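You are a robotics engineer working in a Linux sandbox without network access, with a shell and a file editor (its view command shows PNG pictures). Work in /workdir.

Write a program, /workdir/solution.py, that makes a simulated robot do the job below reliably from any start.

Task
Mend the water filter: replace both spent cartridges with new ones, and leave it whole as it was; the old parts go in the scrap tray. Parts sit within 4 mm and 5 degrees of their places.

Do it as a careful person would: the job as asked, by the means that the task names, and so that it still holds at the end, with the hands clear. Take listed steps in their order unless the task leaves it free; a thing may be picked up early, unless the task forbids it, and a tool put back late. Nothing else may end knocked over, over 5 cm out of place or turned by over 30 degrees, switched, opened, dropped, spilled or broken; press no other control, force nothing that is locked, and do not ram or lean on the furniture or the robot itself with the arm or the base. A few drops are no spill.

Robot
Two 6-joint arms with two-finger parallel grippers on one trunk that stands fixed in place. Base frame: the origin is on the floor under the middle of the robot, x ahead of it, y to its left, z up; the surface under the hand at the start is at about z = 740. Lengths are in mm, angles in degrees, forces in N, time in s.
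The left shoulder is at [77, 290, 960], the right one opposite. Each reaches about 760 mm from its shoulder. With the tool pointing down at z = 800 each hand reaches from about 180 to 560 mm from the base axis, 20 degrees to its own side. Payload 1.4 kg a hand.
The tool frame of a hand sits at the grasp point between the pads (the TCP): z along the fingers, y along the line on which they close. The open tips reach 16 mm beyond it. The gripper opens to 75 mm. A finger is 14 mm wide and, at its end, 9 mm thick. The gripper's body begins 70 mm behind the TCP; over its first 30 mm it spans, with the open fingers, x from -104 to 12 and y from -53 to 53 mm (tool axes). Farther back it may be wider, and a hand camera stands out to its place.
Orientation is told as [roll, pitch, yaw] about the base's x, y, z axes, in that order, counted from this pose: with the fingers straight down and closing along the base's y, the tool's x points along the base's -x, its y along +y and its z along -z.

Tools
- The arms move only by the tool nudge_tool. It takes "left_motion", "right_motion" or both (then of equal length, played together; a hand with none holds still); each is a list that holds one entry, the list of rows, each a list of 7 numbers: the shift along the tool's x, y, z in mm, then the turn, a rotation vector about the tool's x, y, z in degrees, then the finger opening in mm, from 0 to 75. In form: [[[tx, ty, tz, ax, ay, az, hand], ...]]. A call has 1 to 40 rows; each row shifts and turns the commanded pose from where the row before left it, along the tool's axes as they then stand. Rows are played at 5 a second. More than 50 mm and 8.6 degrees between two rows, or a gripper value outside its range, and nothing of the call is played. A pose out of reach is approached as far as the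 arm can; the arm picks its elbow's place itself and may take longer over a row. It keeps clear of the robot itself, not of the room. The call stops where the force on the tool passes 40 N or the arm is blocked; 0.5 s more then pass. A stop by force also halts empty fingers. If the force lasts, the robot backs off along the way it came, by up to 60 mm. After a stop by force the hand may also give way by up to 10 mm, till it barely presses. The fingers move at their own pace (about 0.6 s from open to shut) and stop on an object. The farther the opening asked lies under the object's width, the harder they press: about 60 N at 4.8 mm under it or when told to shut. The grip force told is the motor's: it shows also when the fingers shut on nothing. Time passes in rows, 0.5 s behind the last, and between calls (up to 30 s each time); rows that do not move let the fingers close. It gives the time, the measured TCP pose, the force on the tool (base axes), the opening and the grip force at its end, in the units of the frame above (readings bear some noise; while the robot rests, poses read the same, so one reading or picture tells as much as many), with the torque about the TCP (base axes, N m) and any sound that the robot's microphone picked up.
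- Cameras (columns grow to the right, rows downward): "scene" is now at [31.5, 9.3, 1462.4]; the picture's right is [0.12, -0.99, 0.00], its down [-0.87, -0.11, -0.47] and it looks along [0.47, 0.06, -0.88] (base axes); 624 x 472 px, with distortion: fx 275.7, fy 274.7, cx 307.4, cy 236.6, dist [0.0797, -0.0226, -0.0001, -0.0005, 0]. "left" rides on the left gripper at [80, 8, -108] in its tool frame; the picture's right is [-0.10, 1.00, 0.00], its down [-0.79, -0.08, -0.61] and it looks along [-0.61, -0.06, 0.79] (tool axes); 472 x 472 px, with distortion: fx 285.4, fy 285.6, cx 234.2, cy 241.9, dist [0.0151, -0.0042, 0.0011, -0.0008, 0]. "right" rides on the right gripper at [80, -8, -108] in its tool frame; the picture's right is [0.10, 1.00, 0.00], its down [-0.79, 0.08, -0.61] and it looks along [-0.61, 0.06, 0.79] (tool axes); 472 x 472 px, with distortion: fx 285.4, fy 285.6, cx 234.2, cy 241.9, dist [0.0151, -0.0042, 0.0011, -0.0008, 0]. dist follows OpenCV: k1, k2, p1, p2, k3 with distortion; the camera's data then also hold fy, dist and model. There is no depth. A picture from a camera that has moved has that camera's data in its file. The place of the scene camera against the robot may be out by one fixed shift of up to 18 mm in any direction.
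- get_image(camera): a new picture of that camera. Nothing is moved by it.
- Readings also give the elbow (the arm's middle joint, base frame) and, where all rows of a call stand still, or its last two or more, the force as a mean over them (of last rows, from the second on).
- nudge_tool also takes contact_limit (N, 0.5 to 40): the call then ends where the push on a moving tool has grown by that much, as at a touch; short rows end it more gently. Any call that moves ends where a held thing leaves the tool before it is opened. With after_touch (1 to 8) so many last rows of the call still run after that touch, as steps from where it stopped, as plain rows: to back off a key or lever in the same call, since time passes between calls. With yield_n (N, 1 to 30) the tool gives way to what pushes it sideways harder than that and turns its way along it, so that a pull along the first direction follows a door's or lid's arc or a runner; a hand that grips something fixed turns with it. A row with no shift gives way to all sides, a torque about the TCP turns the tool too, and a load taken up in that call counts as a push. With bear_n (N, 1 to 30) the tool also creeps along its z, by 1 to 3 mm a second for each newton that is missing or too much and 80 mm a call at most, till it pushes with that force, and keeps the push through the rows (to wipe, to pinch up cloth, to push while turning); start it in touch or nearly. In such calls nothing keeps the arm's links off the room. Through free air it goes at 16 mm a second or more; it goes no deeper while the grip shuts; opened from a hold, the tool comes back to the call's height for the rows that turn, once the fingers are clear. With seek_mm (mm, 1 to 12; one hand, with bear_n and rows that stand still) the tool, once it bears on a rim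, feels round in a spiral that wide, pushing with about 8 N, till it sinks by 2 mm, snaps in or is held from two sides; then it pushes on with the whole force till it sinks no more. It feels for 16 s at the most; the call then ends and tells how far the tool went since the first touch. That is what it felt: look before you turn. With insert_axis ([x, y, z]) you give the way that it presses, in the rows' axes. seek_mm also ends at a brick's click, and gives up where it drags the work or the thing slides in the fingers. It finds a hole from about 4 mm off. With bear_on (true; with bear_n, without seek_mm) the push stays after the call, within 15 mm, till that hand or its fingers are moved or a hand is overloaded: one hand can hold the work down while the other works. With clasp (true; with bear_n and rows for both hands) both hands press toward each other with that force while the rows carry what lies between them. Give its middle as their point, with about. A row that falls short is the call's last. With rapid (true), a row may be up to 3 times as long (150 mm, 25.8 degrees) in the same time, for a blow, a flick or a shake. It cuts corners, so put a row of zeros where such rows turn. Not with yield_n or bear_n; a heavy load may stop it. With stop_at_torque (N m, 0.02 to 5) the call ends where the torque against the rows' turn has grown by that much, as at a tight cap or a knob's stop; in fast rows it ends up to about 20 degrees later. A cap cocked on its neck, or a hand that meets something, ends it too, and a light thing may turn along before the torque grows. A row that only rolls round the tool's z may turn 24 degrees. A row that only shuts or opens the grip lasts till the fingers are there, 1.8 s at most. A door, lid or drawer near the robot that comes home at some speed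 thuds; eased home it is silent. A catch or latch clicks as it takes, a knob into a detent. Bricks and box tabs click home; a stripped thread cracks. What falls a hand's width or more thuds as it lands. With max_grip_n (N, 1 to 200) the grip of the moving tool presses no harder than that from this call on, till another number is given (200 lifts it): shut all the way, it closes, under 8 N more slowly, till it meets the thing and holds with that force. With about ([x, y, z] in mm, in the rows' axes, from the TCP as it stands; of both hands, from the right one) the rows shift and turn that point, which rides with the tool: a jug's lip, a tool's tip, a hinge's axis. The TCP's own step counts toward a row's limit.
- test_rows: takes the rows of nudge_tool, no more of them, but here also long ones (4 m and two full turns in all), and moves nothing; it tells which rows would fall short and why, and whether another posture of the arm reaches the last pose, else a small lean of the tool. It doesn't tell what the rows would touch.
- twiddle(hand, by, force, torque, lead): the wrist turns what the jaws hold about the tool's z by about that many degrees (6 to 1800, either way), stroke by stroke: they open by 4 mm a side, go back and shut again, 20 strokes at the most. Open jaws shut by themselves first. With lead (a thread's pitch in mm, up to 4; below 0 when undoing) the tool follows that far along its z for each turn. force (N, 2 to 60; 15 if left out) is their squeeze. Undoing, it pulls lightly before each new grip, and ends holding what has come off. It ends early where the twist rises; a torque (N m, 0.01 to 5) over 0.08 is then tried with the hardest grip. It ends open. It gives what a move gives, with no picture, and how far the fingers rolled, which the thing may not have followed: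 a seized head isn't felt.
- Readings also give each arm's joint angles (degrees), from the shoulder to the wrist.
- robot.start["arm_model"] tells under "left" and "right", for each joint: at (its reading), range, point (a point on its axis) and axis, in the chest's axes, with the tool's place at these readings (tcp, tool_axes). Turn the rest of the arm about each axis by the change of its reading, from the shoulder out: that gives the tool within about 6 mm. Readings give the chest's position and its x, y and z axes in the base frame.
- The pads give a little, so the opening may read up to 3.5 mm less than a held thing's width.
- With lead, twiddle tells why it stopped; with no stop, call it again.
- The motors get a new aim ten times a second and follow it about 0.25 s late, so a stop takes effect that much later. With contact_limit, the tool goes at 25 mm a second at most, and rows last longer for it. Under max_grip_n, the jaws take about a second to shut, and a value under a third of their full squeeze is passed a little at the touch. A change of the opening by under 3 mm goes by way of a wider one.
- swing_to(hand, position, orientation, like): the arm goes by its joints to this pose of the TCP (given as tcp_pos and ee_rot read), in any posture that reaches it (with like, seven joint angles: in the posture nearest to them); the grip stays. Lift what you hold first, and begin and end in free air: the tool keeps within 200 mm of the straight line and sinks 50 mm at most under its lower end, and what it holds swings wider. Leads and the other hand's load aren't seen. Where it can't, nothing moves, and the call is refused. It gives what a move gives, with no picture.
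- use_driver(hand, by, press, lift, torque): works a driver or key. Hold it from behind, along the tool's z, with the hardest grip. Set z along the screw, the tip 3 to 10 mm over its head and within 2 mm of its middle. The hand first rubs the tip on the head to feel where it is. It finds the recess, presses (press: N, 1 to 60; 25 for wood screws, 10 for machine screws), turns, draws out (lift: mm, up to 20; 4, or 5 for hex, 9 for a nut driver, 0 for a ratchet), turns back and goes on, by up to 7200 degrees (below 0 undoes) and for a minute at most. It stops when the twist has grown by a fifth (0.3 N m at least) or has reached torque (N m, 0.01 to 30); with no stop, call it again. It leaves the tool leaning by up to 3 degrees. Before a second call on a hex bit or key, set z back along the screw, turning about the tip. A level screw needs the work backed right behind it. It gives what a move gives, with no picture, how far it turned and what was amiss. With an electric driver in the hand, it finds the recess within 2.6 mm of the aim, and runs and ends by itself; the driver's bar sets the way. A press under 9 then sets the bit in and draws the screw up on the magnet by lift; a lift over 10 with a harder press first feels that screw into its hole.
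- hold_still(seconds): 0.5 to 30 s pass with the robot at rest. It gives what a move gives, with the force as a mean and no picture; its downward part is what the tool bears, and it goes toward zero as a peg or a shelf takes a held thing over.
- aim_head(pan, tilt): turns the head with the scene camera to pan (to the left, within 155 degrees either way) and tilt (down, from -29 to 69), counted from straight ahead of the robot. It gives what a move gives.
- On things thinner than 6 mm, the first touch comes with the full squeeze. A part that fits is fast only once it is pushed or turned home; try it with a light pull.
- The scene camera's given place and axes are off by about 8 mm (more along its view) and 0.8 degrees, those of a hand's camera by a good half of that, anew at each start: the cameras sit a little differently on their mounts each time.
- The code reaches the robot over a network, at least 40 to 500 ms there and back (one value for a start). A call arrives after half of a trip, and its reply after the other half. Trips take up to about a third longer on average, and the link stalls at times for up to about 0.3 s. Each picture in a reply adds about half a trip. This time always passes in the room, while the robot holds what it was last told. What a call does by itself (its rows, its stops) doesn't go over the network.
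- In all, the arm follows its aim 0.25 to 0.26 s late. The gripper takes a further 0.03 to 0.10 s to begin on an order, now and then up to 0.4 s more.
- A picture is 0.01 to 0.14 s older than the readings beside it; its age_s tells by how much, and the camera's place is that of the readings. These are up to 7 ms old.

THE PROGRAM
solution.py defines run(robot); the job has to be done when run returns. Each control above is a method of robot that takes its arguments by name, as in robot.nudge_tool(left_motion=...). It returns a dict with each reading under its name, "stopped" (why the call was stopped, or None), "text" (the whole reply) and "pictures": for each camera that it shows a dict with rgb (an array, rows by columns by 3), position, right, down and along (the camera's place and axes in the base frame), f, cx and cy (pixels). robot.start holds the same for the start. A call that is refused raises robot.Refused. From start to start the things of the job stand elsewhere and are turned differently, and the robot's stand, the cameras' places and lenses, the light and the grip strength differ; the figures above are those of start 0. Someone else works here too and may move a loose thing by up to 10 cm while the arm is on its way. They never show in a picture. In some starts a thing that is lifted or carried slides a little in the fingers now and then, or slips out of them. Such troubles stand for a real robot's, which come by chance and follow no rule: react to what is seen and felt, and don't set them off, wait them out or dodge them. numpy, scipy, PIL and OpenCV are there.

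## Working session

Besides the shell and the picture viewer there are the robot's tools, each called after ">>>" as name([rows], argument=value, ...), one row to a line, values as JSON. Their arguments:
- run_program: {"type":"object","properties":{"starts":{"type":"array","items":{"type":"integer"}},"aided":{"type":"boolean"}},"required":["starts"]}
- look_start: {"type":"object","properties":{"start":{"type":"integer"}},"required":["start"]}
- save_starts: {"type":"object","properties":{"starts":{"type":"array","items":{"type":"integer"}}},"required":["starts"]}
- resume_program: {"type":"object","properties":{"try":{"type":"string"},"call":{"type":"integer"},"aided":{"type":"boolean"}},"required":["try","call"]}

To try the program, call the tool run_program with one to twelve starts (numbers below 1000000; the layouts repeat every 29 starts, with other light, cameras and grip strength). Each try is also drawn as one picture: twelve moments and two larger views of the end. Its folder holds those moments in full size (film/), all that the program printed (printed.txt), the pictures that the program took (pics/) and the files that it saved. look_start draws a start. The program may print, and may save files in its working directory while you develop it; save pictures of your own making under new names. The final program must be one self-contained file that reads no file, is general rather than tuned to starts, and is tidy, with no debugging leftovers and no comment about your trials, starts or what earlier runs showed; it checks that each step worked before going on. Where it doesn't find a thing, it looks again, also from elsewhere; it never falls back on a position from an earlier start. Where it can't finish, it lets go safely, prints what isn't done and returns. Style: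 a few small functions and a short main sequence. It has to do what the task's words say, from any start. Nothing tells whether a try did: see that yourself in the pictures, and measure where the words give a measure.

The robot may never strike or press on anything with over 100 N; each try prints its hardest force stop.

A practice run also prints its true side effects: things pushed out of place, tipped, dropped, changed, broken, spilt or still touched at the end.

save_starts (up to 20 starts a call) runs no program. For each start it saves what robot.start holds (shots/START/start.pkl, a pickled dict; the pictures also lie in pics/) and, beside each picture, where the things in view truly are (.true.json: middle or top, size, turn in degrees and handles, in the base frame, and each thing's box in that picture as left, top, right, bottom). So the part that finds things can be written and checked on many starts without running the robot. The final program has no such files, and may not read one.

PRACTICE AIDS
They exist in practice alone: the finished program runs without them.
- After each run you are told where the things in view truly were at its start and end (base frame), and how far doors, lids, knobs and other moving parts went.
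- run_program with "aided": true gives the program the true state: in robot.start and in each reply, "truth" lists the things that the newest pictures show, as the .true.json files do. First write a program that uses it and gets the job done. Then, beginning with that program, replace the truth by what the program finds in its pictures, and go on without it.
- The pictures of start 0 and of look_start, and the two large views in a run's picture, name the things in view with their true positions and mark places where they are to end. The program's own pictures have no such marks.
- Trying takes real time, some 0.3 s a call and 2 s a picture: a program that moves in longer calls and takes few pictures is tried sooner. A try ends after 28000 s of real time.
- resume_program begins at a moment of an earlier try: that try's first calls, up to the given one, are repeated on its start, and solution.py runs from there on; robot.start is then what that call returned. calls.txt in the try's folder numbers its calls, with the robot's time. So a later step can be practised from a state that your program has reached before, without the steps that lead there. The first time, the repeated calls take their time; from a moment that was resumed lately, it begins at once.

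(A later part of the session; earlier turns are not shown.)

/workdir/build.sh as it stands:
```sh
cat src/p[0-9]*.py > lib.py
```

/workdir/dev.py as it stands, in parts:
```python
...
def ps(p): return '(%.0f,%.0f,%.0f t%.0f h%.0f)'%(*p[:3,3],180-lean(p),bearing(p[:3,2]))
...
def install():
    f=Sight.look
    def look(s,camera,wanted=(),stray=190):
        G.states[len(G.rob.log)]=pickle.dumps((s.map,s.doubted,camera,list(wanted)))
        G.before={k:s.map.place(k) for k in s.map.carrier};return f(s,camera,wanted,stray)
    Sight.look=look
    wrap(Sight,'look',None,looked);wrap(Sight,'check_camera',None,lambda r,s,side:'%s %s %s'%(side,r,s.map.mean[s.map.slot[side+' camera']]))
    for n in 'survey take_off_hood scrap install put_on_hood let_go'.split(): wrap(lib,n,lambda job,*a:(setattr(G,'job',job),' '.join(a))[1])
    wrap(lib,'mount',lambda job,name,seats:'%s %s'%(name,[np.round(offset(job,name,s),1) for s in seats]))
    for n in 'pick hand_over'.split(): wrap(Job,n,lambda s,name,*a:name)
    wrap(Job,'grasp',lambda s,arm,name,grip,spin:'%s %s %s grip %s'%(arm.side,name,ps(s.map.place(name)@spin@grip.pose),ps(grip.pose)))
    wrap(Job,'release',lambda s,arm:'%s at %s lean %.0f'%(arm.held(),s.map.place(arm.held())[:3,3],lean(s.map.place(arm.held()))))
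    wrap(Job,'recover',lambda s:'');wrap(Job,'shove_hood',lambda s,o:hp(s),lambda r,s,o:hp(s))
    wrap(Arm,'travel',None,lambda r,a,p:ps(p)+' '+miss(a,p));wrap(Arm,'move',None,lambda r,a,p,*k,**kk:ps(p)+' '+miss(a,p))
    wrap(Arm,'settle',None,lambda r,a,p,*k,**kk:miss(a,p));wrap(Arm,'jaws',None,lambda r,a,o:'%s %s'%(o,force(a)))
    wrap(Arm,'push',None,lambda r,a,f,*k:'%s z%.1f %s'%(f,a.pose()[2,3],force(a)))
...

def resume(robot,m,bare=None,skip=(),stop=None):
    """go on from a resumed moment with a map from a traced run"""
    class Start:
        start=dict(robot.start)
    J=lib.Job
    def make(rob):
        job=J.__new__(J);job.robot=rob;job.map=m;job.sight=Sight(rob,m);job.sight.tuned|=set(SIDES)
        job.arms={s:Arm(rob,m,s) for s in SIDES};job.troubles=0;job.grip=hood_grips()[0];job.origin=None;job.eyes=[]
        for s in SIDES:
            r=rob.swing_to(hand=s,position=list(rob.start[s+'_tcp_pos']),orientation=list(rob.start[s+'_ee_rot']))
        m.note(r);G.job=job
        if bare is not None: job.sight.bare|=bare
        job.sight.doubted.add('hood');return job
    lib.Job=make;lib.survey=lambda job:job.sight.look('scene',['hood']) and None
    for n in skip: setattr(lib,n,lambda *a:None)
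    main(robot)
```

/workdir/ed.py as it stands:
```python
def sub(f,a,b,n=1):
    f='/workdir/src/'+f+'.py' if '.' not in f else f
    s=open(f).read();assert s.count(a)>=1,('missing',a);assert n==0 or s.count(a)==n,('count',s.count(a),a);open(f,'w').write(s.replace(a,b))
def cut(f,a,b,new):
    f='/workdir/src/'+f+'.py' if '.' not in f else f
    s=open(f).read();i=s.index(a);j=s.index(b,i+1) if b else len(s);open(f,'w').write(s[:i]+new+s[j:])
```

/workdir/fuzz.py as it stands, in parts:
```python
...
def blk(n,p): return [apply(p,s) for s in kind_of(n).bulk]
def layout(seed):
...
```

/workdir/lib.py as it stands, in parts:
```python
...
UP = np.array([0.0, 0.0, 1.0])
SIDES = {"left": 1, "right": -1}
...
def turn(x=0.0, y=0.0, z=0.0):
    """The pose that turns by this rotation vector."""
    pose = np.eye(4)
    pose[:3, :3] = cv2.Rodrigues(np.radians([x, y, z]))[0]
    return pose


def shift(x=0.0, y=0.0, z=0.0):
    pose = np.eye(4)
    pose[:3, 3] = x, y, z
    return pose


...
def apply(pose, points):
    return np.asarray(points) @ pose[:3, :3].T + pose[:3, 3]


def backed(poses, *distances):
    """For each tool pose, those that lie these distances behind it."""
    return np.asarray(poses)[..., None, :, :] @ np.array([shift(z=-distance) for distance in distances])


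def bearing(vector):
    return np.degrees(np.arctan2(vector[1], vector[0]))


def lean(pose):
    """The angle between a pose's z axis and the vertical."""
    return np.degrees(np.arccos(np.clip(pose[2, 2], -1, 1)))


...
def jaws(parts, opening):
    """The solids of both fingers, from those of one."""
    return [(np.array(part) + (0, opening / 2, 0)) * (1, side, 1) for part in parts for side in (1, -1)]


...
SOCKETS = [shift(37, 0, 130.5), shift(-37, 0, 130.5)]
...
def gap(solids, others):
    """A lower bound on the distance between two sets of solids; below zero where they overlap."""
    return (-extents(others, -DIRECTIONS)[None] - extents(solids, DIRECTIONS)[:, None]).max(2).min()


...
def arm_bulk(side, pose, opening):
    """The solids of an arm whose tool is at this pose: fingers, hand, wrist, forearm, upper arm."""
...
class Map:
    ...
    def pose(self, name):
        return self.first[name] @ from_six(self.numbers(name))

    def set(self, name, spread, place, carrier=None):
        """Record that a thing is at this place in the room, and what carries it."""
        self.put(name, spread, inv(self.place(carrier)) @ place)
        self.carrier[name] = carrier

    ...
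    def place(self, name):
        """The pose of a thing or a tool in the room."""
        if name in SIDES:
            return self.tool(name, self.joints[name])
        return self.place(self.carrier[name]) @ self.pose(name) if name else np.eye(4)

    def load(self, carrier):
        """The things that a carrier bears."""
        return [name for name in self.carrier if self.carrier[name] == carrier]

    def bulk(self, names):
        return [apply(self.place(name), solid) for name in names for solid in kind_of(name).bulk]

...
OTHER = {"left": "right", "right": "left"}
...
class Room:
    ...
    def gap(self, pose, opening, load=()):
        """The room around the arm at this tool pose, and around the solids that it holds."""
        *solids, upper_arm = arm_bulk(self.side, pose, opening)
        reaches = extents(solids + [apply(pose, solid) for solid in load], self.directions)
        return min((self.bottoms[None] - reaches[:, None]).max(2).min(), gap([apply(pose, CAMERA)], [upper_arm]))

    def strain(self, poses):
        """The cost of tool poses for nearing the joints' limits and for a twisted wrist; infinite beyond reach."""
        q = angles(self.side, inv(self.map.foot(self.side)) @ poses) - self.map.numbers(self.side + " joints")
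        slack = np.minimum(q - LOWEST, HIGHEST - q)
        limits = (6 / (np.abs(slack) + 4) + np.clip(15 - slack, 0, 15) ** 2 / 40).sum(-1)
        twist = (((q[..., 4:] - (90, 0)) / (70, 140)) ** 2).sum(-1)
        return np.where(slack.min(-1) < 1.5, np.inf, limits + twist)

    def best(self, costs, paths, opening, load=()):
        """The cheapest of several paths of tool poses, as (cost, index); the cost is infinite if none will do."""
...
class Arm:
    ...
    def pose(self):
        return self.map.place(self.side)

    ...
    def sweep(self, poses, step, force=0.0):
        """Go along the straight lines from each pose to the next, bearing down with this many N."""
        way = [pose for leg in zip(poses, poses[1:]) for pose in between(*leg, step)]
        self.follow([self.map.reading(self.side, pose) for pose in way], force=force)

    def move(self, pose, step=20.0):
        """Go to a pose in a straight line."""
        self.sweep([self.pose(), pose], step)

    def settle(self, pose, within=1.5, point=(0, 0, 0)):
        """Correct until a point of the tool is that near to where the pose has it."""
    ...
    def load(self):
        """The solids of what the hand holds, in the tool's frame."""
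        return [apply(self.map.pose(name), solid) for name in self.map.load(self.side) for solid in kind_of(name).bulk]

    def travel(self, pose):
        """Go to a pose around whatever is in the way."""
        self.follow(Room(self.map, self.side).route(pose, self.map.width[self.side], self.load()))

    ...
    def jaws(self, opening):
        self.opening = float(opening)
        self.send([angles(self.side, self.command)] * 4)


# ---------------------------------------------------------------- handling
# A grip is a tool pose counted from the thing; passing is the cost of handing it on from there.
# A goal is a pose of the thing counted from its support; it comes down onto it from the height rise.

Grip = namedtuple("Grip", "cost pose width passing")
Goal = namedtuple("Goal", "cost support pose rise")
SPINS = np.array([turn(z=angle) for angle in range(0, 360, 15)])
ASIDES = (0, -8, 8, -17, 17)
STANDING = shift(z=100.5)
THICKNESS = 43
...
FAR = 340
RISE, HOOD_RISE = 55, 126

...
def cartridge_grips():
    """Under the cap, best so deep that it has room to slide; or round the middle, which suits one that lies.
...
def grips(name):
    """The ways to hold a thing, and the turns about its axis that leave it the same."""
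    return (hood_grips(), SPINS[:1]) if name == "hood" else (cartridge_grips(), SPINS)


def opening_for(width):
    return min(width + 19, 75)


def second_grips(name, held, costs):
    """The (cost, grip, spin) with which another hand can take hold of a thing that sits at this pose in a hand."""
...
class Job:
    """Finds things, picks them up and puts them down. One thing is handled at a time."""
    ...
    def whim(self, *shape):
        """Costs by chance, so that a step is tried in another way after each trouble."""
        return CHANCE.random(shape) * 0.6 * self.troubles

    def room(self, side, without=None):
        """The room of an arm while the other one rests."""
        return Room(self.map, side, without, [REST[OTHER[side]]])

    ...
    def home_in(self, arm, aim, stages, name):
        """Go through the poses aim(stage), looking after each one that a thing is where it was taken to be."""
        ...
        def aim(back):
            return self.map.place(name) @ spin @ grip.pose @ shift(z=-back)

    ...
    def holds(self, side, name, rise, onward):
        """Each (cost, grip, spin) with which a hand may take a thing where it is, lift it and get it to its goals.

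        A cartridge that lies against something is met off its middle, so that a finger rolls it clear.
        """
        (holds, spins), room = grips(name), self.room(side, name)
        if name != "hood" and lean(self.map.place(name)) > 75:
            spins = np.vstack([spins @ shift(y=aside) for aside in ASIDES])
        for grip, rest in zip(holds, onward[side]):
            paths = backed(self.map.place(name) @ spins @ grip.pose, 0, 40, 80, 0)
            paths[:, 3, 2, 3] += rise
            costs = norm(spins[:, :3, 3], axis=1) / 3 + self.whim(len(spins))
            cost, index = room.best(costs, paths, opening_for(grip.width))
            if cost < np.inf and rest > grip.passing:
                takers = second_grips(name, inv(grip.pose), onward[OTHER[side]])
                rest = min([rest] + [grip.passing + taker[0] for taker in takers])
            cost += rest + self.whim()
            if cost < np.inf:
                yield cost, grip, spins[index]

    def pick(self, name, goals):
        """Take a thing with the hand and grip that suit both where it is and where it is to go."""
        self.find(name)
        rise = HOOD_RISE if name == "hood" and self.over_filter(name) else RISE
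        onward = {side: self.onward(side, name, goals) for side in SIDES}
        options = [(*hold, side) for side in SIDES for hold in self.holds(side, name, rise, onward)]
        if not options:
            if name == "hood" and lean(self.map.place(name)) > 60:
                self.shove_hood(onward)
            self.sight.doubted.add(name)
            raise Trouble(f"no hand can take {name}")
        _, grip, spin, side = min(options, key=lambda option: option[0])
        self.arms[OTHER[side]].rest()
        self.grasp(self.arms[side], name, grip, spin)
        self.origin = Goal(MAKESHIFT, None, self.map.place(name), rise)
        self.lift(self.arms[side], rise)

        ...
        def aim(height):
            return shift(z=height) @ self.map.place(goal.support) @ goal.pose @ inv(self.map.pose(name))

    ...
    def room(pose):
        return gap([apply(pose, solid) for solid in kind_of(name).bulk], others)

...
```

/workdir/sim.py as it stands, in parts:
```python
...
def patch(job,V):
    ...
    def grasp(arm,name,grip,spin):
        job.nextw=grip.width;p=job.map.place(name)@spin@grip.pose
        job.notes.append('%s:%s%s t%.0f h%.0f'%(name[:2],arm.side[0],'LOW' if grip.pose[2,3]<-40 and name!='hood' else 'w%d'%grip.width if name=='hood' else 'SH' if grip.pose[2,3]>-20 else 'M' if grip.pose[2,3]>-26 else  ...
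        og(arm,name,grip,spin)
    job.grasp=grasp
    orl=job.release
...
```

```bash
cd /workdir && sed -n 80,120p sim.py; cat res_solution.py; cat dev_solution.py; cat v/which; ls v/*.pkl | grep -v poses; cat f3.sh f4.sh; cat src/p4.py | sed -n 60,160p
```

```text
    def make(robot):
        job=J(robot);job.sight.P=true_poses(i);job.sight.job=job;job.rows=job.calls=job.looks=0;job.notes=[]
        for a in job.arms.values(): a.job=job
        patch(job,V);holder.append(job);return job
    lib.Job=make;t=time.time()
    lib.print=lambda *a:0
    try: lib.run(SimRobot(st))
    finally: lib.Job=J
    job=holder[0];print(i,'%.0fs rows %d looks %d'%(time.time()-t,job.rows,job.looks),' '.join(job.notes),flush=True)
    return job
if __name__=='__main__':
    for i in [int(a) for a in sys.argv[1:] if a!='-v']: main(i)
import sys;sys.path.insert(0,'/workdir')
import dev,pickle
def run(robot):
    m=pickle.load(open('/workdir/v/%s.pkl'%open('/workdir/v/which').read().strip(),'rb'))[0]
    dev.resume(robot,m,skip=('scrap','install','check_tray'))
import sys;sys.path.insert(0,'/workdir')
import dev
def run(robot): dev.main(robot)
m209b
v/m107.pkl
v/m133.pkl
v/m135.pkl
v/m209.pkl
v/m209b.pkl
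v/m45.pkl
v/routes0.pkl
v/routes1.pkl
export OMP_NUM_THREADS=1; (python3 fuzz3.py r $1 $2 > /tmp/a 2>&1 & python3 fuzz3.py r $2 $3 > /tmp/b 2>&1; wait); cat /tmp/a /tmp/b | sed -E 's/^0 [0-9]+s //; s/rows [0-9]+ looks [0-9]+ //; s/ +/ /g; s/\.//g; s/ eye t[0-9]+ h-?[0-9]+//g; s/ho:[rl]w[0-9]+ t[0-9]+ h-?[0-9]+ ->\([-0-9,]+\) t[0-9]+ h-?[0-9]+ l0\|/P/g; s/tray \[[^]]*\] //; s/\[\[[^]]*\] h-?[0-9]+\]/s/g; s/seed //; s/ at .*:/:/; s/ //g' | tr '\n' ' '
export OMP_NUM_THREADS=1; (python3 fuzz4.py r $1 $2 > /tmp/a 2>&1 & python3 fuzz4.py r $2 $3 > /tmp/b 2>&1; wait); cat /tmp/a /tmp/b | sed -E 's/^0 [0-9]+s //; s/rows [0-9]+ looks [0-9]+ //; s/ +/ /g; s/\.//g; s/ eye t[0-9]+ h-?[0-9]+//g; s/ho:[rl]w[0-9]+ t[0-9]+ h-?[0-9]+ ->\([-0-9,]+\) t[0-9]+ h-?[0-9]+ l0\|/P/g; s/tray \[[^]]*\] //; s/\[\[[^]]*\] h-?[0-9]+\]/s/g; s/seed //; s/ at .*:/:/; s/ //g' | tr '\n' ' '
        self.carrier[name] = carrier

    def take(self, name, side, grip):
        """Record that a hand holds a thing with the tool at this pose from it."""
        self.set(name, (1, 1, 1, 0.7, 0.7, 0.7), self.place(side) @ inv(grip), side)

    def let_go(self, name):
        self.set(name, np.full(6, 3), self.place(name))

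    def slides(self, name):
        """The two steps by which a held thing gives most easily: downward, and round the line of the jaws."""
        pose, down = self.pose(name), -self.place(self.carrier[name])[2, :3] * (1, 0, 1)
        return np.array([to_six(inv(pose) @ motion @ pose) for motion in (shift(*down), turn(y=1))])

    def give(self, name, amount):
        """Allow for a held thing having given by this much."""
        slides, slot = self.slides(name), self.slot[name]
        self.cov[np.ix_(slot, slot)] += slides.T @ slides * amount ** 2
        self.loosen(name, np.hypot(0.17 * amount, np.repeat((0.2, 0.1), 3)))

    def place(self, name):
        """The pose of a thing or a tool in the room."""
        if name in SIDES:
            return self.tool(name, self.joints[name])
        return self.place(self.carrier[name]) @ self.pose(name) if name else np.eye(4)

    def load(self, carrier):
        """The things that a carrier bears."""
        return [name for name in self.carrier if self.carrier[name] == carrier]

    def bulk(self, names):
        return [apply(self.place(name), solid) for name in names for solid in kind_of(name).bulk]

    def foot(self, side):
        """How an arm as a whole is displaced from where it is said to stand."""
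        return shift(*shoulder(side)) @ self.pose(side + " foot") @ shift(*-shoulder(side))

    def joint_errors(self, side, q):
        """By how much each joint truly is beyond its reading: a fixed offset, and sag under the hand's weight."""
        droop = -levers(side, q, (-35, 0, -95))[:, 2]
        return self.numbers(side + " joints") + self.numbers(side + " sag") * droop

    def tool(self, side, q):
        """Where the tool truly is when the joints read q."""
        return self.foot(side) @ chain(side, q + self.joint_errors(side, q))[0] @ self.pose(side + " play")

    def reading(self, side, pose):
        """What the joints read when the tool truly is at this pose."""
        q = angles(side, inv(self.foot(side)) @ pose @ inv(self.pose(side + " play")))
        return q - self.joint_errors(side, q)

    def eye(self, view):
        """The pose of the camera of the newest view."""
        if view.camera == "scene":
            return view.told @ self.pose("scene")
        return self.place(view.camera) @ self.mount[view.camera] @ self.pose(view.camera + " camera")

    def expect(self, view, name):
        """The pose of a thing or a tool in a view, and how it changes with each number of the map.

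        The errors of the camera's arm and of the carrier count, unless these are one and the same.
        """
        pose, slopes = inv(self.eye(view)) @ self.place(name), np.zeros((6, len(self.mean)))
        sources = {view.camera} ^ {self.carrier.get(name)}
        for key in self.slot:
            if key == name or key.split()[0] in sources:
                for index in self.slot[key]:
                    self.mean[index] += 0.05
                    slopes[:, index] = to_six(inv(self.eye(view) @ pose) @ self.place(name)) / 0.05
                    self.mean[index] -= 0.05
        return pose, slopes

    def learn(self, expected, slopes, found, limit=40):
        """Take in a fit, unless it is more of a surprise than the limit allows."""
        miss = to_six(inv(expected) @ found.pose)
        blur = np.repeat([0.3 + 0.05 * norm(miss[:3]), 0.15 + 0.05 * norm(miss[3:])], 3)
        spread = slopes @ self.cov @ slopes.T + np.diag(blur ** 2)
        weight = inv(np.eye(6) + found.information @ spread)
        pull = weight @ (found.vector + found.information @ miss)
        surprise = pull @ (spread + inv(found.information + np.eye(6) * 1e-3)) @ pull
        if surprise > limit:
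            return False
        gain = self.cov @ slopes.T
        self.mean = self.mean + gain @ pull
        self.cov = self.cov - gain @ weight @ found.information @ gain.T
        self.cov = (self.cov + self.cov.T) / 2
        return True

    def ground(self, name):
        """Take in that a loose thing does not reach into the table."""
        up, slope = self.first[name][2, :3], np.zeros(len(self.mean))
        for _ in range(4):
            corners = np.vstack(kind_of(name).bulk) @ from_six(self.numbers(name))[:3, :3].T
            corner = min(corners, key=up.dot)
            depth = TABLE - self.place(name)[2, 3] - up @ corner
            if depth > 2:
                slope[self.slot[name]] = np.r_[up, np.radians(np.cross(corner, up))]
                gain = self.cov @ slope / (slope @ self.cov @ slope + 1)
                self.mean, self.cov = self.mean + gain * depth, self.cov - np.outer(gain, slope @ self.cov)
```

```bash
cd /workdir && python3 - <<'E'
s=open('sim.py').read()
s=s.replace("        og(arm,name,grip,spin)\n","        if norm(spin[:3,3])>1: job.notes.append('ASIDE%.0f'%norm(spin[:3,3]))\n        og(arm,name,grip,spin)\n")
open('sim.py','w').write(s)
E
export OMP_NUM_THREADS=1; (python3 sim.py 0 1 2 3 22 > /tmp/a 2>&1 & python3 sim.py 18 20 21 23 > /tmp/b 2>&1; wait); cat /tmp/a /tmp/b | sed -E 's/ eye t[0-9]+ h-?[0-9]+/ E/g' | grep -o -E '^[0-9]+|fr:[^>]*' | tr '\n' ' '; (python3 fuzz2.py r 0 16 > /tmp/a 2>&1 & python3 fuzz2.py r 16 32 > /tmp/b 2>&1; wait); cat /tmp/a /tmp/b | sed -E 's/ eye t[0-9]+ h-?[0-9]+/ E/g; s/^0 [0-9]+s rows [0-9]+ looks [0-9]+ //; s/->.*//' | cut -c1-110
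```

```text
0 fr:r t35 h60 E - fr:lLOW t20 h141 fr:r t84 h53 E - 1 fr:l t35 h-30 E - fr:lLOW t35 h-42 fr:r t66 h69 E - 2 fr:l t35 h-30 E - fr:lLOW t34 h30 fr:r t62 h79 E - 3 fr:l t35 h-30 E - fr:lLOW t36 h-12 fr:r t62 h79 E - 22 fr:l t35 h-15 E - fr:lLOW t17 h6 E - 18 fr:l t35 h-75 E - fr:lLOW t19 h-25 fr:r t46 h84 E - 20 fr:l t35 h-135 E - fr:lLOW t29 h-109 E - 21 fr:l t35 h-45 E - fr:lLOW t42 h9 fr:r t62 h79 E - 23 fr:l t35 h-30 E - fr:lLOW t21 h-1 E - 
Still running in the background as job /tmp/bash_jobs.1000/67c775b3a557 (pid 12816).
```

```bash
cd /workdir && kill -- -$(cat /tmp/bash_jobs.1000/67c775b3a557/pid) 2>/dev/null; cat /tmp/a /tmp/b | sed -E 's/ eye t[0-9]+ h-?[0-9]+/ E/g; s/^0 [0-9]+s rows [0-9]+ looks [0-9]+ //; s/->.*//' | cut -c1-110; cat ed.py; grep -n "opening_for" src/*.py | cut -c1-160
```

```text
   FAIL install () no hand can take fresh 2
seed 0 at filter [541. -80.] h-95:
seed 1 at fresh 1 [309. 184.] h157: fr:lLOW t20 h157 fr:r t84 h53 E 
seed 2 at leaflet [585. -37.] h-77: fr:rLOW t16 h-6 fr:lSH t67 h-93 E 
seed 3 at filter [402.  14.] h23: fr:lLOW t38 h-110 ASIDE17 E 
seed 4 at fresh 1 [344. 328.] h-163: fr:lLOW t5 h-163 fr:r t56 h72 E 
seed 5 at leaflet [559. 223.] h-157: fr:lLOW t40 h23 ASIDE17 E 
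seed 6 at holder [434. 210.] h55: fr:lM t20 h-125 E 
seed 7 at fresh 1 [410. 174.] h137: fr:lLOW t5 h137 fr:r t56 h72 E 
seed 8 at filter [410. -64.] h-98: fr:rLOW t10 h82 ASIDE17 fr:l t39 h-49 E 
seed 9 at fresh 1 [321. 327.] h-67: fr:lLOW t25 h113 E 
seed 10 at filter [523. 153.] h92: fr:lLOW t40 h-88 ASIDE17 E 
   FAIL install () no hand can take fresh 2
seed 11 at leaflet [427. -75.] h-92:
seed 12 at filter [430.  36.] h1: fr:rLOW t20 h1 ASIDE17 fr:lM t51 h-73 E 
seed 13 at holder [482. 293.] h-79: fr:lLOW t35 h-79 fr:rM t56 h90 E 
seed 14 at tray [402. -61.] h-120: fr:rLOW t10 h60 fr:l t81 h-26 E 
seed 15 at holder [411. 182.] h-14: fr:rLOW t25 h21 fr:l t84 h-53 E 
seed 16 at fresh 1 [610. 198.] h-125: fr:lLOW t40 h55 ASIDE8 E 
seed 17 at filter [370. 222.] h-113: fr:rLOW t40 h67 ASIDE8 E 
seed 18 at holder [555.  96.] h-21: fr:lLOW t35 h-21 ASIDE8 fr:r t62 h79 E 
seed 19 at filter [378. -75.] h131: fr:rLOW t40 h-49 E 
seed 20 at holder [429. 123.] h-24: fr:lLOW t35 h-24 fr:r t62 h79 E 
seed 21 at fresh 1 [283. 184.] h-148: fr:lLOW t20 h-148 fr:r t84 h53 E 
seed 22 at leaflet [582. -30.] h100: fr:rLOW t16 h28 fr:l t58 h-60 E 
seed 23 at fresh 1 [253. 197.] h-119: fr:lLOW t20 h-119 fr:r t84 h53 E 
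   FAIL install () no hand can take fresh 2
seed 24 at filter [444. -36.] h-90:
seed 25 at holder [382.  37.] h-28: fr:rLOW t20 h-28 fr:l t84 h-53 E 
seed 26 at holder [544.  79.] h-23: fr:lLOW t35 h-23 fr:r t62 h79 E 
seed 27 at holder [276. 173.] h162: fr:lLOW t20 h162 fr:r t84 h53 E 
   FAIL install () no hand can take fresh 2
seed 28 at filter [360. -12.] h-1:
seed 29 at fresh 1 [429. 101.] h177: fr:rLOW t40 h-3 E 
def sub(f,a,b,n=1):
    f='/workdir/src/'+f+'.py' if '.' not in f else f
    s=open(f).read();assert s.count(a)>=1,('missing',a);assert n==0 or s.count(a)==n,('count',s.count(a),a);open(f,'w').write(s.replace(a,b))
def cut(f,a,b,new):
    f='/workdir/src/'+f+'.py' if '.' not in f else f
    s=open(f).read();i=s.index(a);j=s.index(b,i+1) if b else len(s);open(f,'w').write(s[:i]+new+s[j:])
src/p8.py:44:def opening_for(width):
src/p8.py:51:    ours = [solid for pose in backed(np.eye(4), 0, 35) for solid in hand_bulk(pose, opening_for(THICKNESS))]
src/p8.py:52:    options = [(cost + crowding(gap(ours, hand_bulk(held @ spin @ grip.pose, opening_for(THICKNESS)))), grip, spin)
src/p8.py:91:    return room.best([goal.cost for goal in goals], paths, opening_for(width) - 6)
src/p8.py:185:        arm.jaws(opening_for(grip.width))
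src/p8.py:194:            arm.jaws(opening_for(grip.width))
src/p8.py:219:            cost, index = room.best(costs, paths, opening_for(grip.width))
src/p8.py:304:                cost, index = beside.best(costs[k] + first, paths[k], opening_for(THICKNESS))
src/p8.py:319:        giver.jaws(opening_for(THICKNESS))
src/p8.py:368:        arm.jaws(opening_for(self.grip.width) - 6)
src/p8.py:398:                arm.jaws(opening_for(self.grip.width))
```

```bash
cd /workdir && cp -r src old/src_052 && cp lib.py old/lib_052.py && python3 - <<'E'
from ed import *
sub('p8','''# A grip is a tool pose counted from the thing; passing is the cost of handing it on from there.
''','''# A grip is a tool pose counted from the thing; passing is the cost of handing it on from there.
# The fingers come with some play round the thing, and may roll it aside before they close.
''')
sub('p8','Grip = namedtuple("Grip", "cost pose width passing")','Grip = namedtuple("Grip", "cost pose width passing play aside", defaults=[19, 0])')
sub('p8','ASIDES = (0, -8, 8, -17, 17)\n','ASIDES = (0, -7, 7, -14, 14)\n')
sub('p8','RISE, HOOD_RISE = 55, 126','RISE, HOOD_RISE, RAKE = 55, 126, 25')
sub('p8','''def opening_for(width):
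    return min(width + 19, 75)
''','''def opening_for(width, play=19):
    return min(width + play, 75)


def approach(place, spins, grip):
    """For each spin, the tool poses on the way to a grip: far, with the tips round the thing, aside, and there."""
    near = backed(place @ spins @ grip.pose, 80, RAKE, 0)
    aside = shift(*np.cross(UP, place[:3, 2]) * grip.aside)
    return np.concatenate([near[..., :2, :, :], aside @ near[..., 1:, :, :]], -3)
''')
sub('p8','''        arm.jaws(opening_for(grip.width))
        arm.travel(aim(80))
        self.eyes = [arm.side]
        self.home_in(arm, aim, (80, 35), name)
        arm.move(aim(0), 10)
        arm.settle(aim(0), 1.2)
''','''        arm.jaws(opening_for(grip.width, grip.play))
        arm.travel(aim(80))
        self.eyes = [arm.side]
        self.home_in(arm, aim, (80, 35), name)
        _, *raking, there = approach(self.map.place(name), spin, grip)
        if grip.aside:
            arm.sweep([arm.pose(), *raking], 4)
        arm.move(there, 10)
        arm.settle(there, 1.2)
''')
sub('p8','''            arm.jaws(opening_for(grip.width))
            self.sight.doubted.add(name)
''','''            arm.jaws(opening_for(grip.width, grip.play))
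            self.sight.doubted.add(name)
''')
cut('p8','''        A cartridge that lies against something is met''','''    def pick(''','''        Barely open, the fingers fit beside a cartridge that lies against something, and can roll it clear.
        """
        (holds, spins), room, place = grips(name), self.room(side, name), self.map.place(name)
        asides = ASIDES if name != "hood" and lean(place) > 75 else ()
        for plain, rest in zip(holds, onward[side]):
            options = []
            for grip in [plain] + [plain._replace(play=8, aside=aside) for aside in asides]:
                paths = approach(place, spins, grip)
                paths = np.hstack([paths, shift(z=rise) @ paths[:, -1:]])
                costs = (plain.play - grip.play + abs(grip.aside)) / 4 + self.whim(len(spins))
                options.append((*room.best(costs, paths[:, ::-1], opening_for(grip.width, grip.play)), grip))
            cost, index, grip = min(options, key=lambda option: option[0])
            if cost < np.inf and rest > grip.passing:
                takers = second_grips(name, inv(grip.pose), onward[OTHER[side]])
                rest = min([rest] + [grip.passing + taker[0] for taker in takers])
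            cost += rest + self.whim()
            if cost < np.inf:
                yield cost, grip, spins[index]

''')
E
sh build.sh; cat > fuzz5.py <<'E'
"""how often can a cartridge that has rolled against something be taken? argv: lib file, from, to"""
import sys,importlib.util,time,pickle
f,a,b=sys.argv[1],int(sys.argv[2]),int(sys.argv[3]);sys.argv=sys.argv[:1]
from fuzz import layout,blk
import numpy as np
sp=importlib.util.spec_from_file_location('L',f);L=importlib.util.module_from_spec(sp);sp.loader.exec_module(L)
globals().update({k:v for k,v in vars(L).items() if not k.startswith('__')})
st=pickle.load(open('shots/0/start.pkl','rb'))
class R:
    start=st
def case(seed):
    P=layout(seed);g=np.random.default_rng(seed+999);t=P['tray'][:3,3];n='fresh 2';del P[n]
    first=g.random()<.6
    if first: del P['fresh 1']
    def G_(p): return min(gap(blk(n,p),blk(b,P[b])) for b in P)
    while 1:
        a=g.uniform(0,360) if g.random()<.4 else g.choice([0,180,0,180,90,270])+bearing(P[g.choice(['filter','leaflet'])][:3,0])+g.normal(0,4)
        p=shift(*t+(g.uniform(-105,160),g.uniform(90,420),0))@turn(z=a)@shift(46,0,22)@turn(y=90)
        if G_(p)<1: continue
        d=g.choice([-1,1])
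        for k in range(70):
            if G_(p@shift(y=d))<-1: break
            p=p@shift(y=d)
        else: continue
        break
    near=min(P,key=lambda b:gap(blk(n,p),blk(b,P[b])));P[n]=p
    job=Job(R);m=job.map
    for k,v in P.items(): m.set(k,np.zeros(6),v)
    m.set('hood',np.zeros(6),shift(*t+(50,-250,0)))
    if first: m.set('fresh 1',np.zeros(6),m.place('filter')@SOCKETS[g.integers(2)],'filter')
    return job,near,p
if __name__=='__main__':
  for seed in range(a,b):
    job,near,p=case(seed);t=time.time()
    onward={s:np.array([g.cost for g in cartridge_grips()]) for s in SIDES}
    o=[(*h,s) for s in SIDES for h in job.holds(s,'fresh 2',55,onward)]
    r='NONE'
    if o:
        c,g,spin,s=min(o,key=lambda x:x[0]);r='c%.0f'%c+(' p%d a%d'%(g.play,g.aside) if len(g)>4 and g.play<19 else ' A%.0f'%norm(spin[:3,3]) if norm(spin[:3,3])>1 else '')
    print(seed,near[:4],r,'%.0fs'%(time.time()-t),flush=True)
E
export OMP_NUM_THREADS=1; (timeout 500 python3 fuzz5.py lib.py 0 60 > /tmp/a 2>&1 & timeout 500 python3 fuzz5.py old/lib_052.py 0 60 > /tmp/b 2>&1; wait); paste /tmp/a /tmp/b | grep -E 'NONE| p| A|rror'; wc -l /tmp/a /tmp/b
```

```text
0 filt NONE 2s	0 filt NONE 2s
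1 filt c8 p8 a7 2s	1 filt c10 A17 1s
4 filt NONE 1s	4 filt NONE 1s
7 tray c11 p8 a7 1s	7 tray c9 A17 1s
9 filt c9 p8 a0 2s	9 filt c8 A8 1s
10 filt c11 p8 a-14 4s	10 filt c11 A17 2s
11 hold c7 p8 a0 3s	11 hold c7 A8 1s
12 filt c9 p8 a-7 4s	12 filt c10 A17 2s
13 filt c9 p8 a-14 4s	13 filt c9 A17 2s
14 filt c8 p8 a7 2s	14 filt c7 A8 1s
16 filt NONE 1s	16 filt c11 A17 1s
17 leaf c9 p8 a-7 3s	17 leaf c9 A17 2s
20 hold c8 p8 a0 2s	20 hold c8 A8 2s
22 filt c11 p8 a14 1s	22 filt c10 A17 1s
24 filt c14 p8 a-14 2s	24 filt c12 A17 2s
25 filt c10 p8 a-7 3s	25 filt c9 A17 2s
27 filt c10 p8 a-14 3s	27 filt c12 A17 2s
28 filt NONE 2s	28 filt NONE 1s
30 filt c10 p8 a-14 1s	30 filt c9 A17 1s
31 leaf c7 p8 a0 2s	31 leaf c6 A8 1s
32 filt c9 p8 a-7 2s	32 filt c10 A17 2s
33 filt c9 p8 a-7 2s	33 filt c9 A17 2s
34 filt c9 p8 a-14 2s	34 filt c9 A17 1s
35 leaf NONE 1s	35 leaf NONE 1s
36 filt c11 p8 a-14 3s	36 filt c9 A17 2s
39 leaf c7 p8 a0 2s	39 leaf c6 A8 1s
40 filt NONE 1s	40 filt c15 A17 1s
42 tray NONE 2s	42 tray NONE 2s
43 leaf c10 p8 a-7 2s	43 leaf c12 A17 2s
44 leaf c10 p8 a14 2s	44 leaf c16 A17 1s
46 leaf c7 p8 a0 3s	46 leaf c8 A8 2s
47 filt c9 p8 a7 3s	47 filt c9 A17 2s
48 filt c8 p8 a0 2s	48 filt c7 A8 1s
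49 leaf c11 p8 a14 2s	49 leaf c11 A17 1s
50 leaf NONE 2s	50 leaf NONE 1s
52 filt NONE 2s	52 filt NONE 2s
53 filt c9 p8 a-7 2s	53 filt c9 A17 1s
55 hold c7 p8 a0 3s	55 hold c7 A8 1s
56 filt NONE 3s	56 filt NONE 2s
57 filt NONE 1s	57 filt NONE 1s
  60 /tmp/a
  60 /tmp/b
 120 total
```

```bash
cd /workdir && cat > blk2.py <<'E'
import sys
A=sys.argv[1:];sys.argv=['x','lib.py','0','0']
from fuzz5 import *
def why(job,name,top=2):
    m=job.map;holds,spins=grips(name);out=[];place=m.place(name)
    for side in SIDES:
        room=job.room(side,name)
        for g0 in holds:
          for g in [g0]+[g0._replace(play=8,aside=a) for a in ASIDES]:
            paths=approach(place,spins,g);paths=np.hstack([paths,shift(z=55)@paths[:,-1:]])
            st=room.strain(paths).max(1);op=opening_for(g.width,g.play)
            for i in np.where(st<np.inf)[0]:
                if paths[i][3][2,2]>-.3: continue
                gs=[room.gap(paths[i][3],op)]
                if gs[0]<-10: continue
                gs=[room.gap(p,op) for p in paths[i]];out.append((min(gs),int(np.argmin(gs)),side,g,paths[i][np.argmin(gs)],op))
    out.sort(key=lambda o:-o[0])
    for G,k,side,g,p,op in out[:top]:
        sol=arm_bulk(side,p,op);w=min(((gap([s],[b]),j,k2+str(n)) for j,s in enumerate(sol) for k2 in m.carrier if k2!=name for n,b in enumerate(m.bulk([k2]))))
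        print('    gap %.1f at step %d %s depth %.0f p%d a%d tool t%.0f h%.0f'%(G,k,side,g.pose[2,3],g.play,g.aside,180-lean(p),bearing(p[:3,2])),'%.1f part %d %s'%w,'table %.1f'%(np.vstack(sol)[:,2].min()-740))
if __name__=='__main__':
  for seed in map(int,A):
    job,near,p=case(seed);F=job.map.place('filter');q=inv(F)@p
    print(seed,near,'at',apply(p,(0,0,-46))[:2].round(),'in filter frame',apply(q,(0,0,-46))[:2].round(),'h%.0f'%bearing(q[:3,2]),'filter h%.0f'%bearing(F[:3,0]),job.map.carrier['fresh 1'],{k:round(float(gap(blk('fresh',p),job.map.bulk([k])))) for k in('filter','leaflet','tray')});why(job,'fresh 2')
E
export OMP_NUM_THREADS=1; (python3 blk2.py 0 4 16 28 35 40 > /tmp/a 2>&1 & python3 blk2.py 42 50 52 56 57 > /tmp/b 2>&1; wait); cat /tmp/a /tmp/b
```

```text
0 filter at [548. -86.] in filter frame [67. 82.] h-17 filter h-86 None {'filter': 0, 'leaflet': 41, 'tray': 25}
    gap 1.1 at step 3 right depth -46 p8 a7 tool t42 h94 4.4 part 4 filter2 table 1.1
    gap 0.4 at step 3 left depth -51 p8 a7 tool t38 h-83 -12.4 part 4 leaflet0 table 1.6
4 filter at [449. -29.] in filter frame [150. -18.] h86 filter h-78 filter {'filter': -1, 'leaflet': 55, 'tray': 13}
    gap -5.0 at step 3 right depth -53 p8 a-7 tool t25 h44 -5.0 part 1 tray1 table 2.4
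    gap -5.0 at step 3 right depth -51 p8 a14 tool t31 h118 -5.0 part 0 filter0 table -0.5
16 filter at [485.  35.] in filter frame [-38.  71.] h-173 filter h-73 filter {'filter': -1, 'leaflet': 45, 'tray': 152}
    gap 1.9 at step 3 left depth -46 p8 a-7 tool t29 h-95 2.2 part 1 filter0 table 1.9
    gap 1.9 at step 3 left depth -46 p8 a-14 tool t29 h-95 9.2 part 1 filter0 table 1.9
28 filter at [386.   2.] in filter frame [117. -76.] h9 filter h-96 filter {'filter': -1, 'leaflet': 137, 'tray': 15}
    gap 0.2 at step 3 right depth -49 p8 a-7 tool t36 h-33 1.5 part 1 filter2 table 0.2
    gap 0.2 at step 3 right depth -49 p8 a-14 tool t36 h-33 8.4 part 1 filter2 table 0.2
35 leaflet at [476. 125.] in filter frame [-71. 165.] h105 filter h-77 None {'filter': 64, 'leaflet': 0, 'tray': 259}
    gap -5.7 at step 3 left depth -54 p8 a7 tool t35 h28 -5.7 part 7 filter1 table 8.1
    gap -5.7 at step 3 left depth -54 p8 a14 tool t35 h28 -5.7 part 7 filter1 table 8.1
40 filter at [366. -21.] in filter frame [  67. -107.] h70 filter h-76 None {'filter': -1, 'leaflet': 142, 'tray': 71}
    gap 0.2 at step 3 right depth -49 p8 a0 tool t36 h-60 38.9 part 7 filter2 table 0.2
    gap 0.2 at step 3 right depth -49 p8 a-7 tool t36 h-60 32.6 part 7 filter2 table 0.2
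42 tray at [241. -99.] in filter frame [ 133. -130.] h97 filter h-74 None {'filter': 22, 'leaflet': 149, 'tray': -1}
50 leaflet at [584. 219.] in filter frame [-181.    8.] h18 filter h-109 filter {'filter': 40, 'leaflet': -1, 'tray': 283}
    gap 0.8 at step 3 left depth -51 p8 a-7 tool t38 h-70 0.8 part 0 holder0 table 1.6
    gap 0.8 at step 3 left depth -51 p8 a-14 tool t38 h-70 0.8 part 2 holder2 table 1.6
52 filter at [562. -64.] in filter frame [63. 69.] h177 filter h-89 None {'filter': 0, 'leaflet': 30, 'tray': 51}
    gap -5.6 at step 1 left depth -16 p8 a-14 tool t25 h-57 -5.6 part 0 filter0 table 24.4
    gap -8.2 at step 3 left depth -16 p8 a-7 tool t25 h-57 -8.2 part 4 filter1 table 1.7
56 filter at [291. -83.] in filter frame [136. -84.] h-107 filter h-75 None {'filter': -1, 'leaflet': 162, 'tray': 14}
    gap -1.3 at step 0 left depth -51 p19 a0 tool t10 h-2 17.0 part 1 filter2 table 89.5
    gap -1.3 at step 0 left depth -51 p8 a0 tool t10 h-2 19.0 part 1 filter2 table 89.5
57 filter at [293. -41.] in filter frame [ 83. -76.] h179 filter h-68 None {'filter': -1, 'leaflet': 124, 'tray': 25}
    gap -1.9 at step 1 right depth -51 p8 a14 tool t10 h-69 -2.2 part 1 filter2 table 35.3
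    gap -3.8 at step 3 left depth -46 p8 a14 tool t42 h-52 1.0 part 4 filter2 table 1.1
```

```bash
cd /workdir && cat > blk3.py <<'E'
import sys
B=sys.argv[1:];sys.argv=sys.argv[:1]
import blk2,blk1,lib
from lib import *
job=blk1.load(B[0],int(B[1]));name=B[2]
onward={s:np.array([g.cost for g in cartridge_grips()]) for s in SIDES}
o=sorted([(*h,s) for s in SIDES for h in job.holds(s,name,55,onward)],key=lambda x:x[0])
for c,g,spin,s in o[:4]:
    p=job.map.place(name)@spin@g.pose;print('  c%.1f %s depth %.0f p%d a%d t%.0f h%.0f'%(c,s,g.pose[2,3],g.play,g.aside,180-lean(p),bearing(p[:3,2])))
blk2.why(job,name,4)
E
python3 blk3.py 052_start262 224 'fresh 2'; python3 blk3.py 041_start146 108 'spent 2'
```

```text
224    0  =look left fir let fr2 ERR 
  c10.8 left depth -51 p8 a7 t18 h-38
    gap 4.1 at step 3 left depth -51 p8 a7 tool t18 h-38 1.5 part 1 leaflet0 table 4.1
    gap 1.0 at step 3 left depth -51 p8 a14 tool t18 h-38 1.0 part 2 filter0 table 4.1
    gap 0.5 at step 3 left depth -23 p8 a7 tool t24 h-59 -6.0 part 4 leaflet0 table 1.6
    gap -0.2 at step 3 left depth -16 p8 a7 tool t24 h-59 -5.8 part 4 leaflet0 table 1.6
108    0  =look left fir sp2(-1,3,3|1) let ERR spent2(-4,-3,1|-1) leaflet(-1,-4,1|-1)
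  c6.6 left depth -46 p19 a0 t37 h-51
    gap 9.9 at step 1 left depth -46 p8 a14 tool t27 h-58 5.1 part 0 leaflet0 table 35.9
    gap 8.1 at step 3 left depth -46 p8 a14 tool t24 h-23 -0.1 part 0 leaflet0 table 14.6
    gap 7.3 at step 3 left depth -46 p8 a7 tool t24 h-23 -5.4 part 0 leaflet0 table 14.6
    gap 6.5 at step 3 left depth -46 p8 a7 tool t27 h-58 -6.0 part 0 leaflet0 table 13.6
```

```bash
cd /workdir && python3 - <<'E'
from ed import *
sub('p8','''def approach(place''','''def rakes(grip):
    """A grip made fit for a cartridge that lies against something: barely open, the fingertips roll it clear."""
    return [grip._replace(pose=grip.pose @ shift(z=-4), play=8, aside=aside) for aside in (0, -7, 7, -14, 14)]


def approach(place''')
sub('p8','ASIDES = (0, -7, 7, -14, 14)\n','')
sub('p8','RISE, HOOD_RISE, RAKE = 55, 126, 25','RISE, HOOD_RISE = 55, 126')
sub('p8','80, RAKE, 0)','80, 21, 0)')
sub('p8','''get it to its goals.

        Barely open, the fingers fit beside a cartridge that lies against something, and can roll it clear.
        """
''','''get it to its goals."""
''')
sub('p8','''        asides = ASIDES if name != "hood" and lean(place) > 75 else ()
''','''        lying = name != "hood" and lean(place) > 75
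''')
sub('p8','[plain] + [plain._replace(play=8, aside=aside) for aside in asides]:','[plain] + rakes(plain) * lying:')
s=open('blk2.py').read().replace("[g0._replace(play=8,aside=a) for a in ASIDES]","rakes(g0)");open('blk2.py','w').write(s)
E
sh build.sh; export OMP_NUM_THREADS=1; (timeout 500 python3 fuzz5.py lib.py 0 30 > /tmp/a 2>&1 & timeout 500 python3 fuzz5.py lib.py 30 60 > /tmp/b 2>&1; wait); cat /tmp/a /tmp/b | grep -E 'NONE| p| A|rror' | tr '\n' ';'; python3 blk3.py 052_start262 224 'fresh 2'
```

```text
TypeError: can't multiply sequence by non-int of type 'numpy.bool';TypeError: can't multiply sequence by non-int of type 'numpy.bool';224    0  =look left fir let fr2 ERR Traceback (most recent call last):
  File "/workdir/blk3.py", line 7, in <module>
    o=sorted([(*h,s) for s in SIDES for h in job.holds(s,name,55,onward)],key=lambda x:x[0])
                                             ~~~~~~~~~^^^^^^^^^^^^^^^^^^
  File "/workdir/lib.py", line 1301, in holds
    for grip in [plain] + rakes(plain) * lying:
                          ~~~~~~~~~~~~~^~~~~~~
TypeError: can't multiply sequence by non-int of type 'numpy.bool'
```

```bash
cd /workdir && python3 - <<'E'
from ed import *
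sub('p8','[plain] + rakes(plain) * lying:','[plain] + (rakes(plain) if lying else []):')
E
sh build.sh; export OMP_NUM_THREADS=1; (timeout 500 python3 fuzz5.py lib.py 0 30 > /tmp/a 2>&1 & timeout 500 python3 fuzz5.py lib.py 30 60 > /tmp/b 2>&1; wait); cat /tmp/a /tmp/b | grep -E 'NONE| p| A|rror' | tr '\n' ';'; python3 blk3.py 052_start262 224 'fresh 2'
```

```text
0 filt c12 p8 a7 2s;1 filt c7 p8 a7 2s;4 filt NONE 1s;7 tray c9 p8 a7 1s;9 filt c8 p8 a0 2s;10 filt c11 p8 a-14 3s;11 hold c6 p8 a0 2s;12 filt c9 p8 a-7 3s;13 filt c8 p8 a0 3s;14 filt c7 p8 a0 1s;16 filt c10 p8 a-7 1s;17 leaf c8 p8 a-7 2s;20 hold c7 p8 a0 2s;22 filt c10 p8 a14 1s;23 filt c6 p8 a0 3s;24 filt c11 p8 a-14 2s;25 filt c9 p8 a-7 3s;27 filt c9 p8 a-14 3s;28 filt c10 p8 a-7 2s;30 filt c10 p8 a-14 2s;31 leaf c6 p8 a0 2s;32 filt c8 p8 a-7 2s;33 filt c8 p8 a-7 2s;34 filt c8 p8 a-7 2s;35 leaf NONE 1s;36 filt c9 p8 a-7 3s;39 leaf c6 p8 a0 2s;40 filt c12 p8 a0 1s;42 tray NONE 2s;43 leaf c8 p8 a0 3s;44 leaf c9 p8 a7 2s;46 leaf c6 p8 a0 3s;47 filt c9 p8 a7 3s;48 filt c7 p8 a0 2s;49 leaf c9 p8 a14 2s;50 leaf c8 p8 a0 2s;52 filt NONE 2s;53 filt c9 p8 a-7 2s;55 hold c6 p8 a0 2s;56 filt NONE 3s;57 filt NONE 1s;224    0  =look left fir let fr2 ERR 
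  c9.5 left depth -51 p8 a7 t18 h-38
    gap 6.7 at step 3 left depth -51 p8 a7 tool t18 h-38 4.3 part 1 leaflet0 table 7.9
    gap 5.2 at step 3 left depth -51 p8 a0 tool t18 h-38 -1.8 part 1 leaflet0 table 7.9
    gap 1.8 at step 2 left depth -51 p8 a14 tool t18 h-38 1.8 part 7 filter2 table 27.9
    gap 1.6 at step 3 left depth -22 p8 a7 tool t24 h-59 -3.3 part 4 leaflet0 table 5.2
```

```bash
cd /workdir && python3 - <<'E'
from ed import *
sub('p8','''    return [grip._replace(pose=grip.pose @ shift(z=-4), play=8, aside=aside) for aside in (0, -7, 7, -14, 14)]
''','''    return [grip._replace(cost=grip.cost + 4 + abs(aside) / 4, pose=grip.pose @ shift(z=-4), play=8, aside=aside)
            for aside in (0, -7, 7, -14, 14)]
''')
sub('p8','costs = (plain.play - grip.play + abs(grip.aside)) / 4 + self.whim(len(spins))','costs = grip.cost - plain.cost + self.whim(len(spins))')
import pickle,dev
st=pickle.load(open('runs/052_start262/states.pkl','rb'))
open('v/m262.pkl','wb').write(st[218])
st=pickle.load(open('runs/041_start146/states.pkl','rb'));print([k for k in st if 90<k<110])
s=open('dev.py').read()
s=s.replace("ps(s.map.place(name)@spin@grip.pose),ps(grip.pose)))","ps(s.map.place(name)@spin@grip.pose),ps(grip.pose)+(' RAKE %d'%grip.aside if grip.play<19 else '')))")
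s=s.replace("def resume(robot,m,bare=None,skip=(),stop=None):","def resume(robot,m,bare=None,skip=(),stop=None,doubt=('hood',)):").replace("job.sight.doubted.add('hood');return job","job.sight.doubted|=set(doubt);return job")
open('dev.py','w').write(s)
E
sh build.sh; cat > res2_solution.py <<'E'
import sys;sys.path.insert(0,'/workdir')
import dev,pickle,lib
def run(robot):
    m,d=pickle.load(open('/workdir/v/%s.pkl'%open('/workdir/v/which').read().strip(),'rb'))[:2]
    f=lib.install
    lib.install=lambda job:f(job) if any(job.map.carrier[n]!='filter' for n in lib.FRESH) else None
    dev.resume(robot,m,skip=('take_off_hood',),doubt=d-{'holder'})
E
echo m262 > v/which; cp res2_solution.py solution.py; sed -n '210,218p' runs/052_start262/calls.txt | cut -c1-100
```

```text
[92, 102, 108]
210 458.8 s nudge_tool
211 460.0 s hold_still
212 460.9 s swing_to
213 462.4 s nudge_tool
214 464.3 s nudge_tool
215 465.6 s hold_still
216 466.5 s swing_to
217 469.3 s nudge_tool
218 469.5 s get_image
```

>>> resume_program(try="052_start262", call=216, aided=true)

```text
start 262: the program ran to its end; ended at 640 s after 82 calls; force stops 0; side effects: none; picture: runs/053_start262/film.png
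truly, at the start (base frame, mm): water filter middle [487.0, 25.0, 828.0], turned -103.0 degrees; filter hood middle [497.0, 45.0, 839.0], turned -103.0 degrees; fresh cartridge middle [422.0, 289.0, 794.0], turned 37.0 degrees; fresh cartridge middle [565.0, 150.0, 762.0], turned 48.0 degrees; spent cartridge middle [505.0, 81.0, 825.0], turned -103.0 degrees; spent cartridge middle [489.0, 9.0, 825.0], turned -103.0 degrees; filter scrap top [485.0, -190.0, 744.0], turned -90.0 degrees; scrap tray middle [485.0, -190.0, 755.0], turned -90.0 degrees; cartridge holder middle [525.0, 250.0, 751.0], turned -114.0 degrees; filter leaflet middle [712.0, 29.0, 873.0], turned -92.0 degrees
truly, at the end (base frame, mm): water filter middle [487.0, 25.0, 828.0], turned -103.0 degrees; filter hood middle [568.0, -516.0, 809.0], turned -120.0 degrees; fresh cartridge middle [488.0, 9.0, 825.0], turned -51.0 degrees; fresh cartridge middle [565.0, 16.0, 762.0], turned 167.0 degrees; spent cartridge middle [543.0, -189.0, 766.0], turned -179.0 degrees; spent cartridge middle [432.0, -174.0, 766.0], turned 178.0 degrees; filter scrap top [485.0, -187.0, 744.0], turned -91.0 degrees; cartridge holder middle [525.0, 251.0, 751.0], turned -114.0 degrees; scrap tray middle [485.0, -187.0, 755.0], turned -91.0 degrees
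Gave up: no hand can take fresh 2. Not done: fit the first new cartridge, fit the second new cartridge, put the hood back, check the tray.
21 the left arm was stopped; 29 no hand can take fresh 2; 41 no hand can take fresh 2; 47 no hand can take fresh 2; 53 no hand can take fresh 2; 59 no hand can take fresh 2; 65 no hand can take fresh 2; 71 no hand can take fresh 2; 77 no hand can take fresh 2;
calls 83 t 639.9 cpu 60
```

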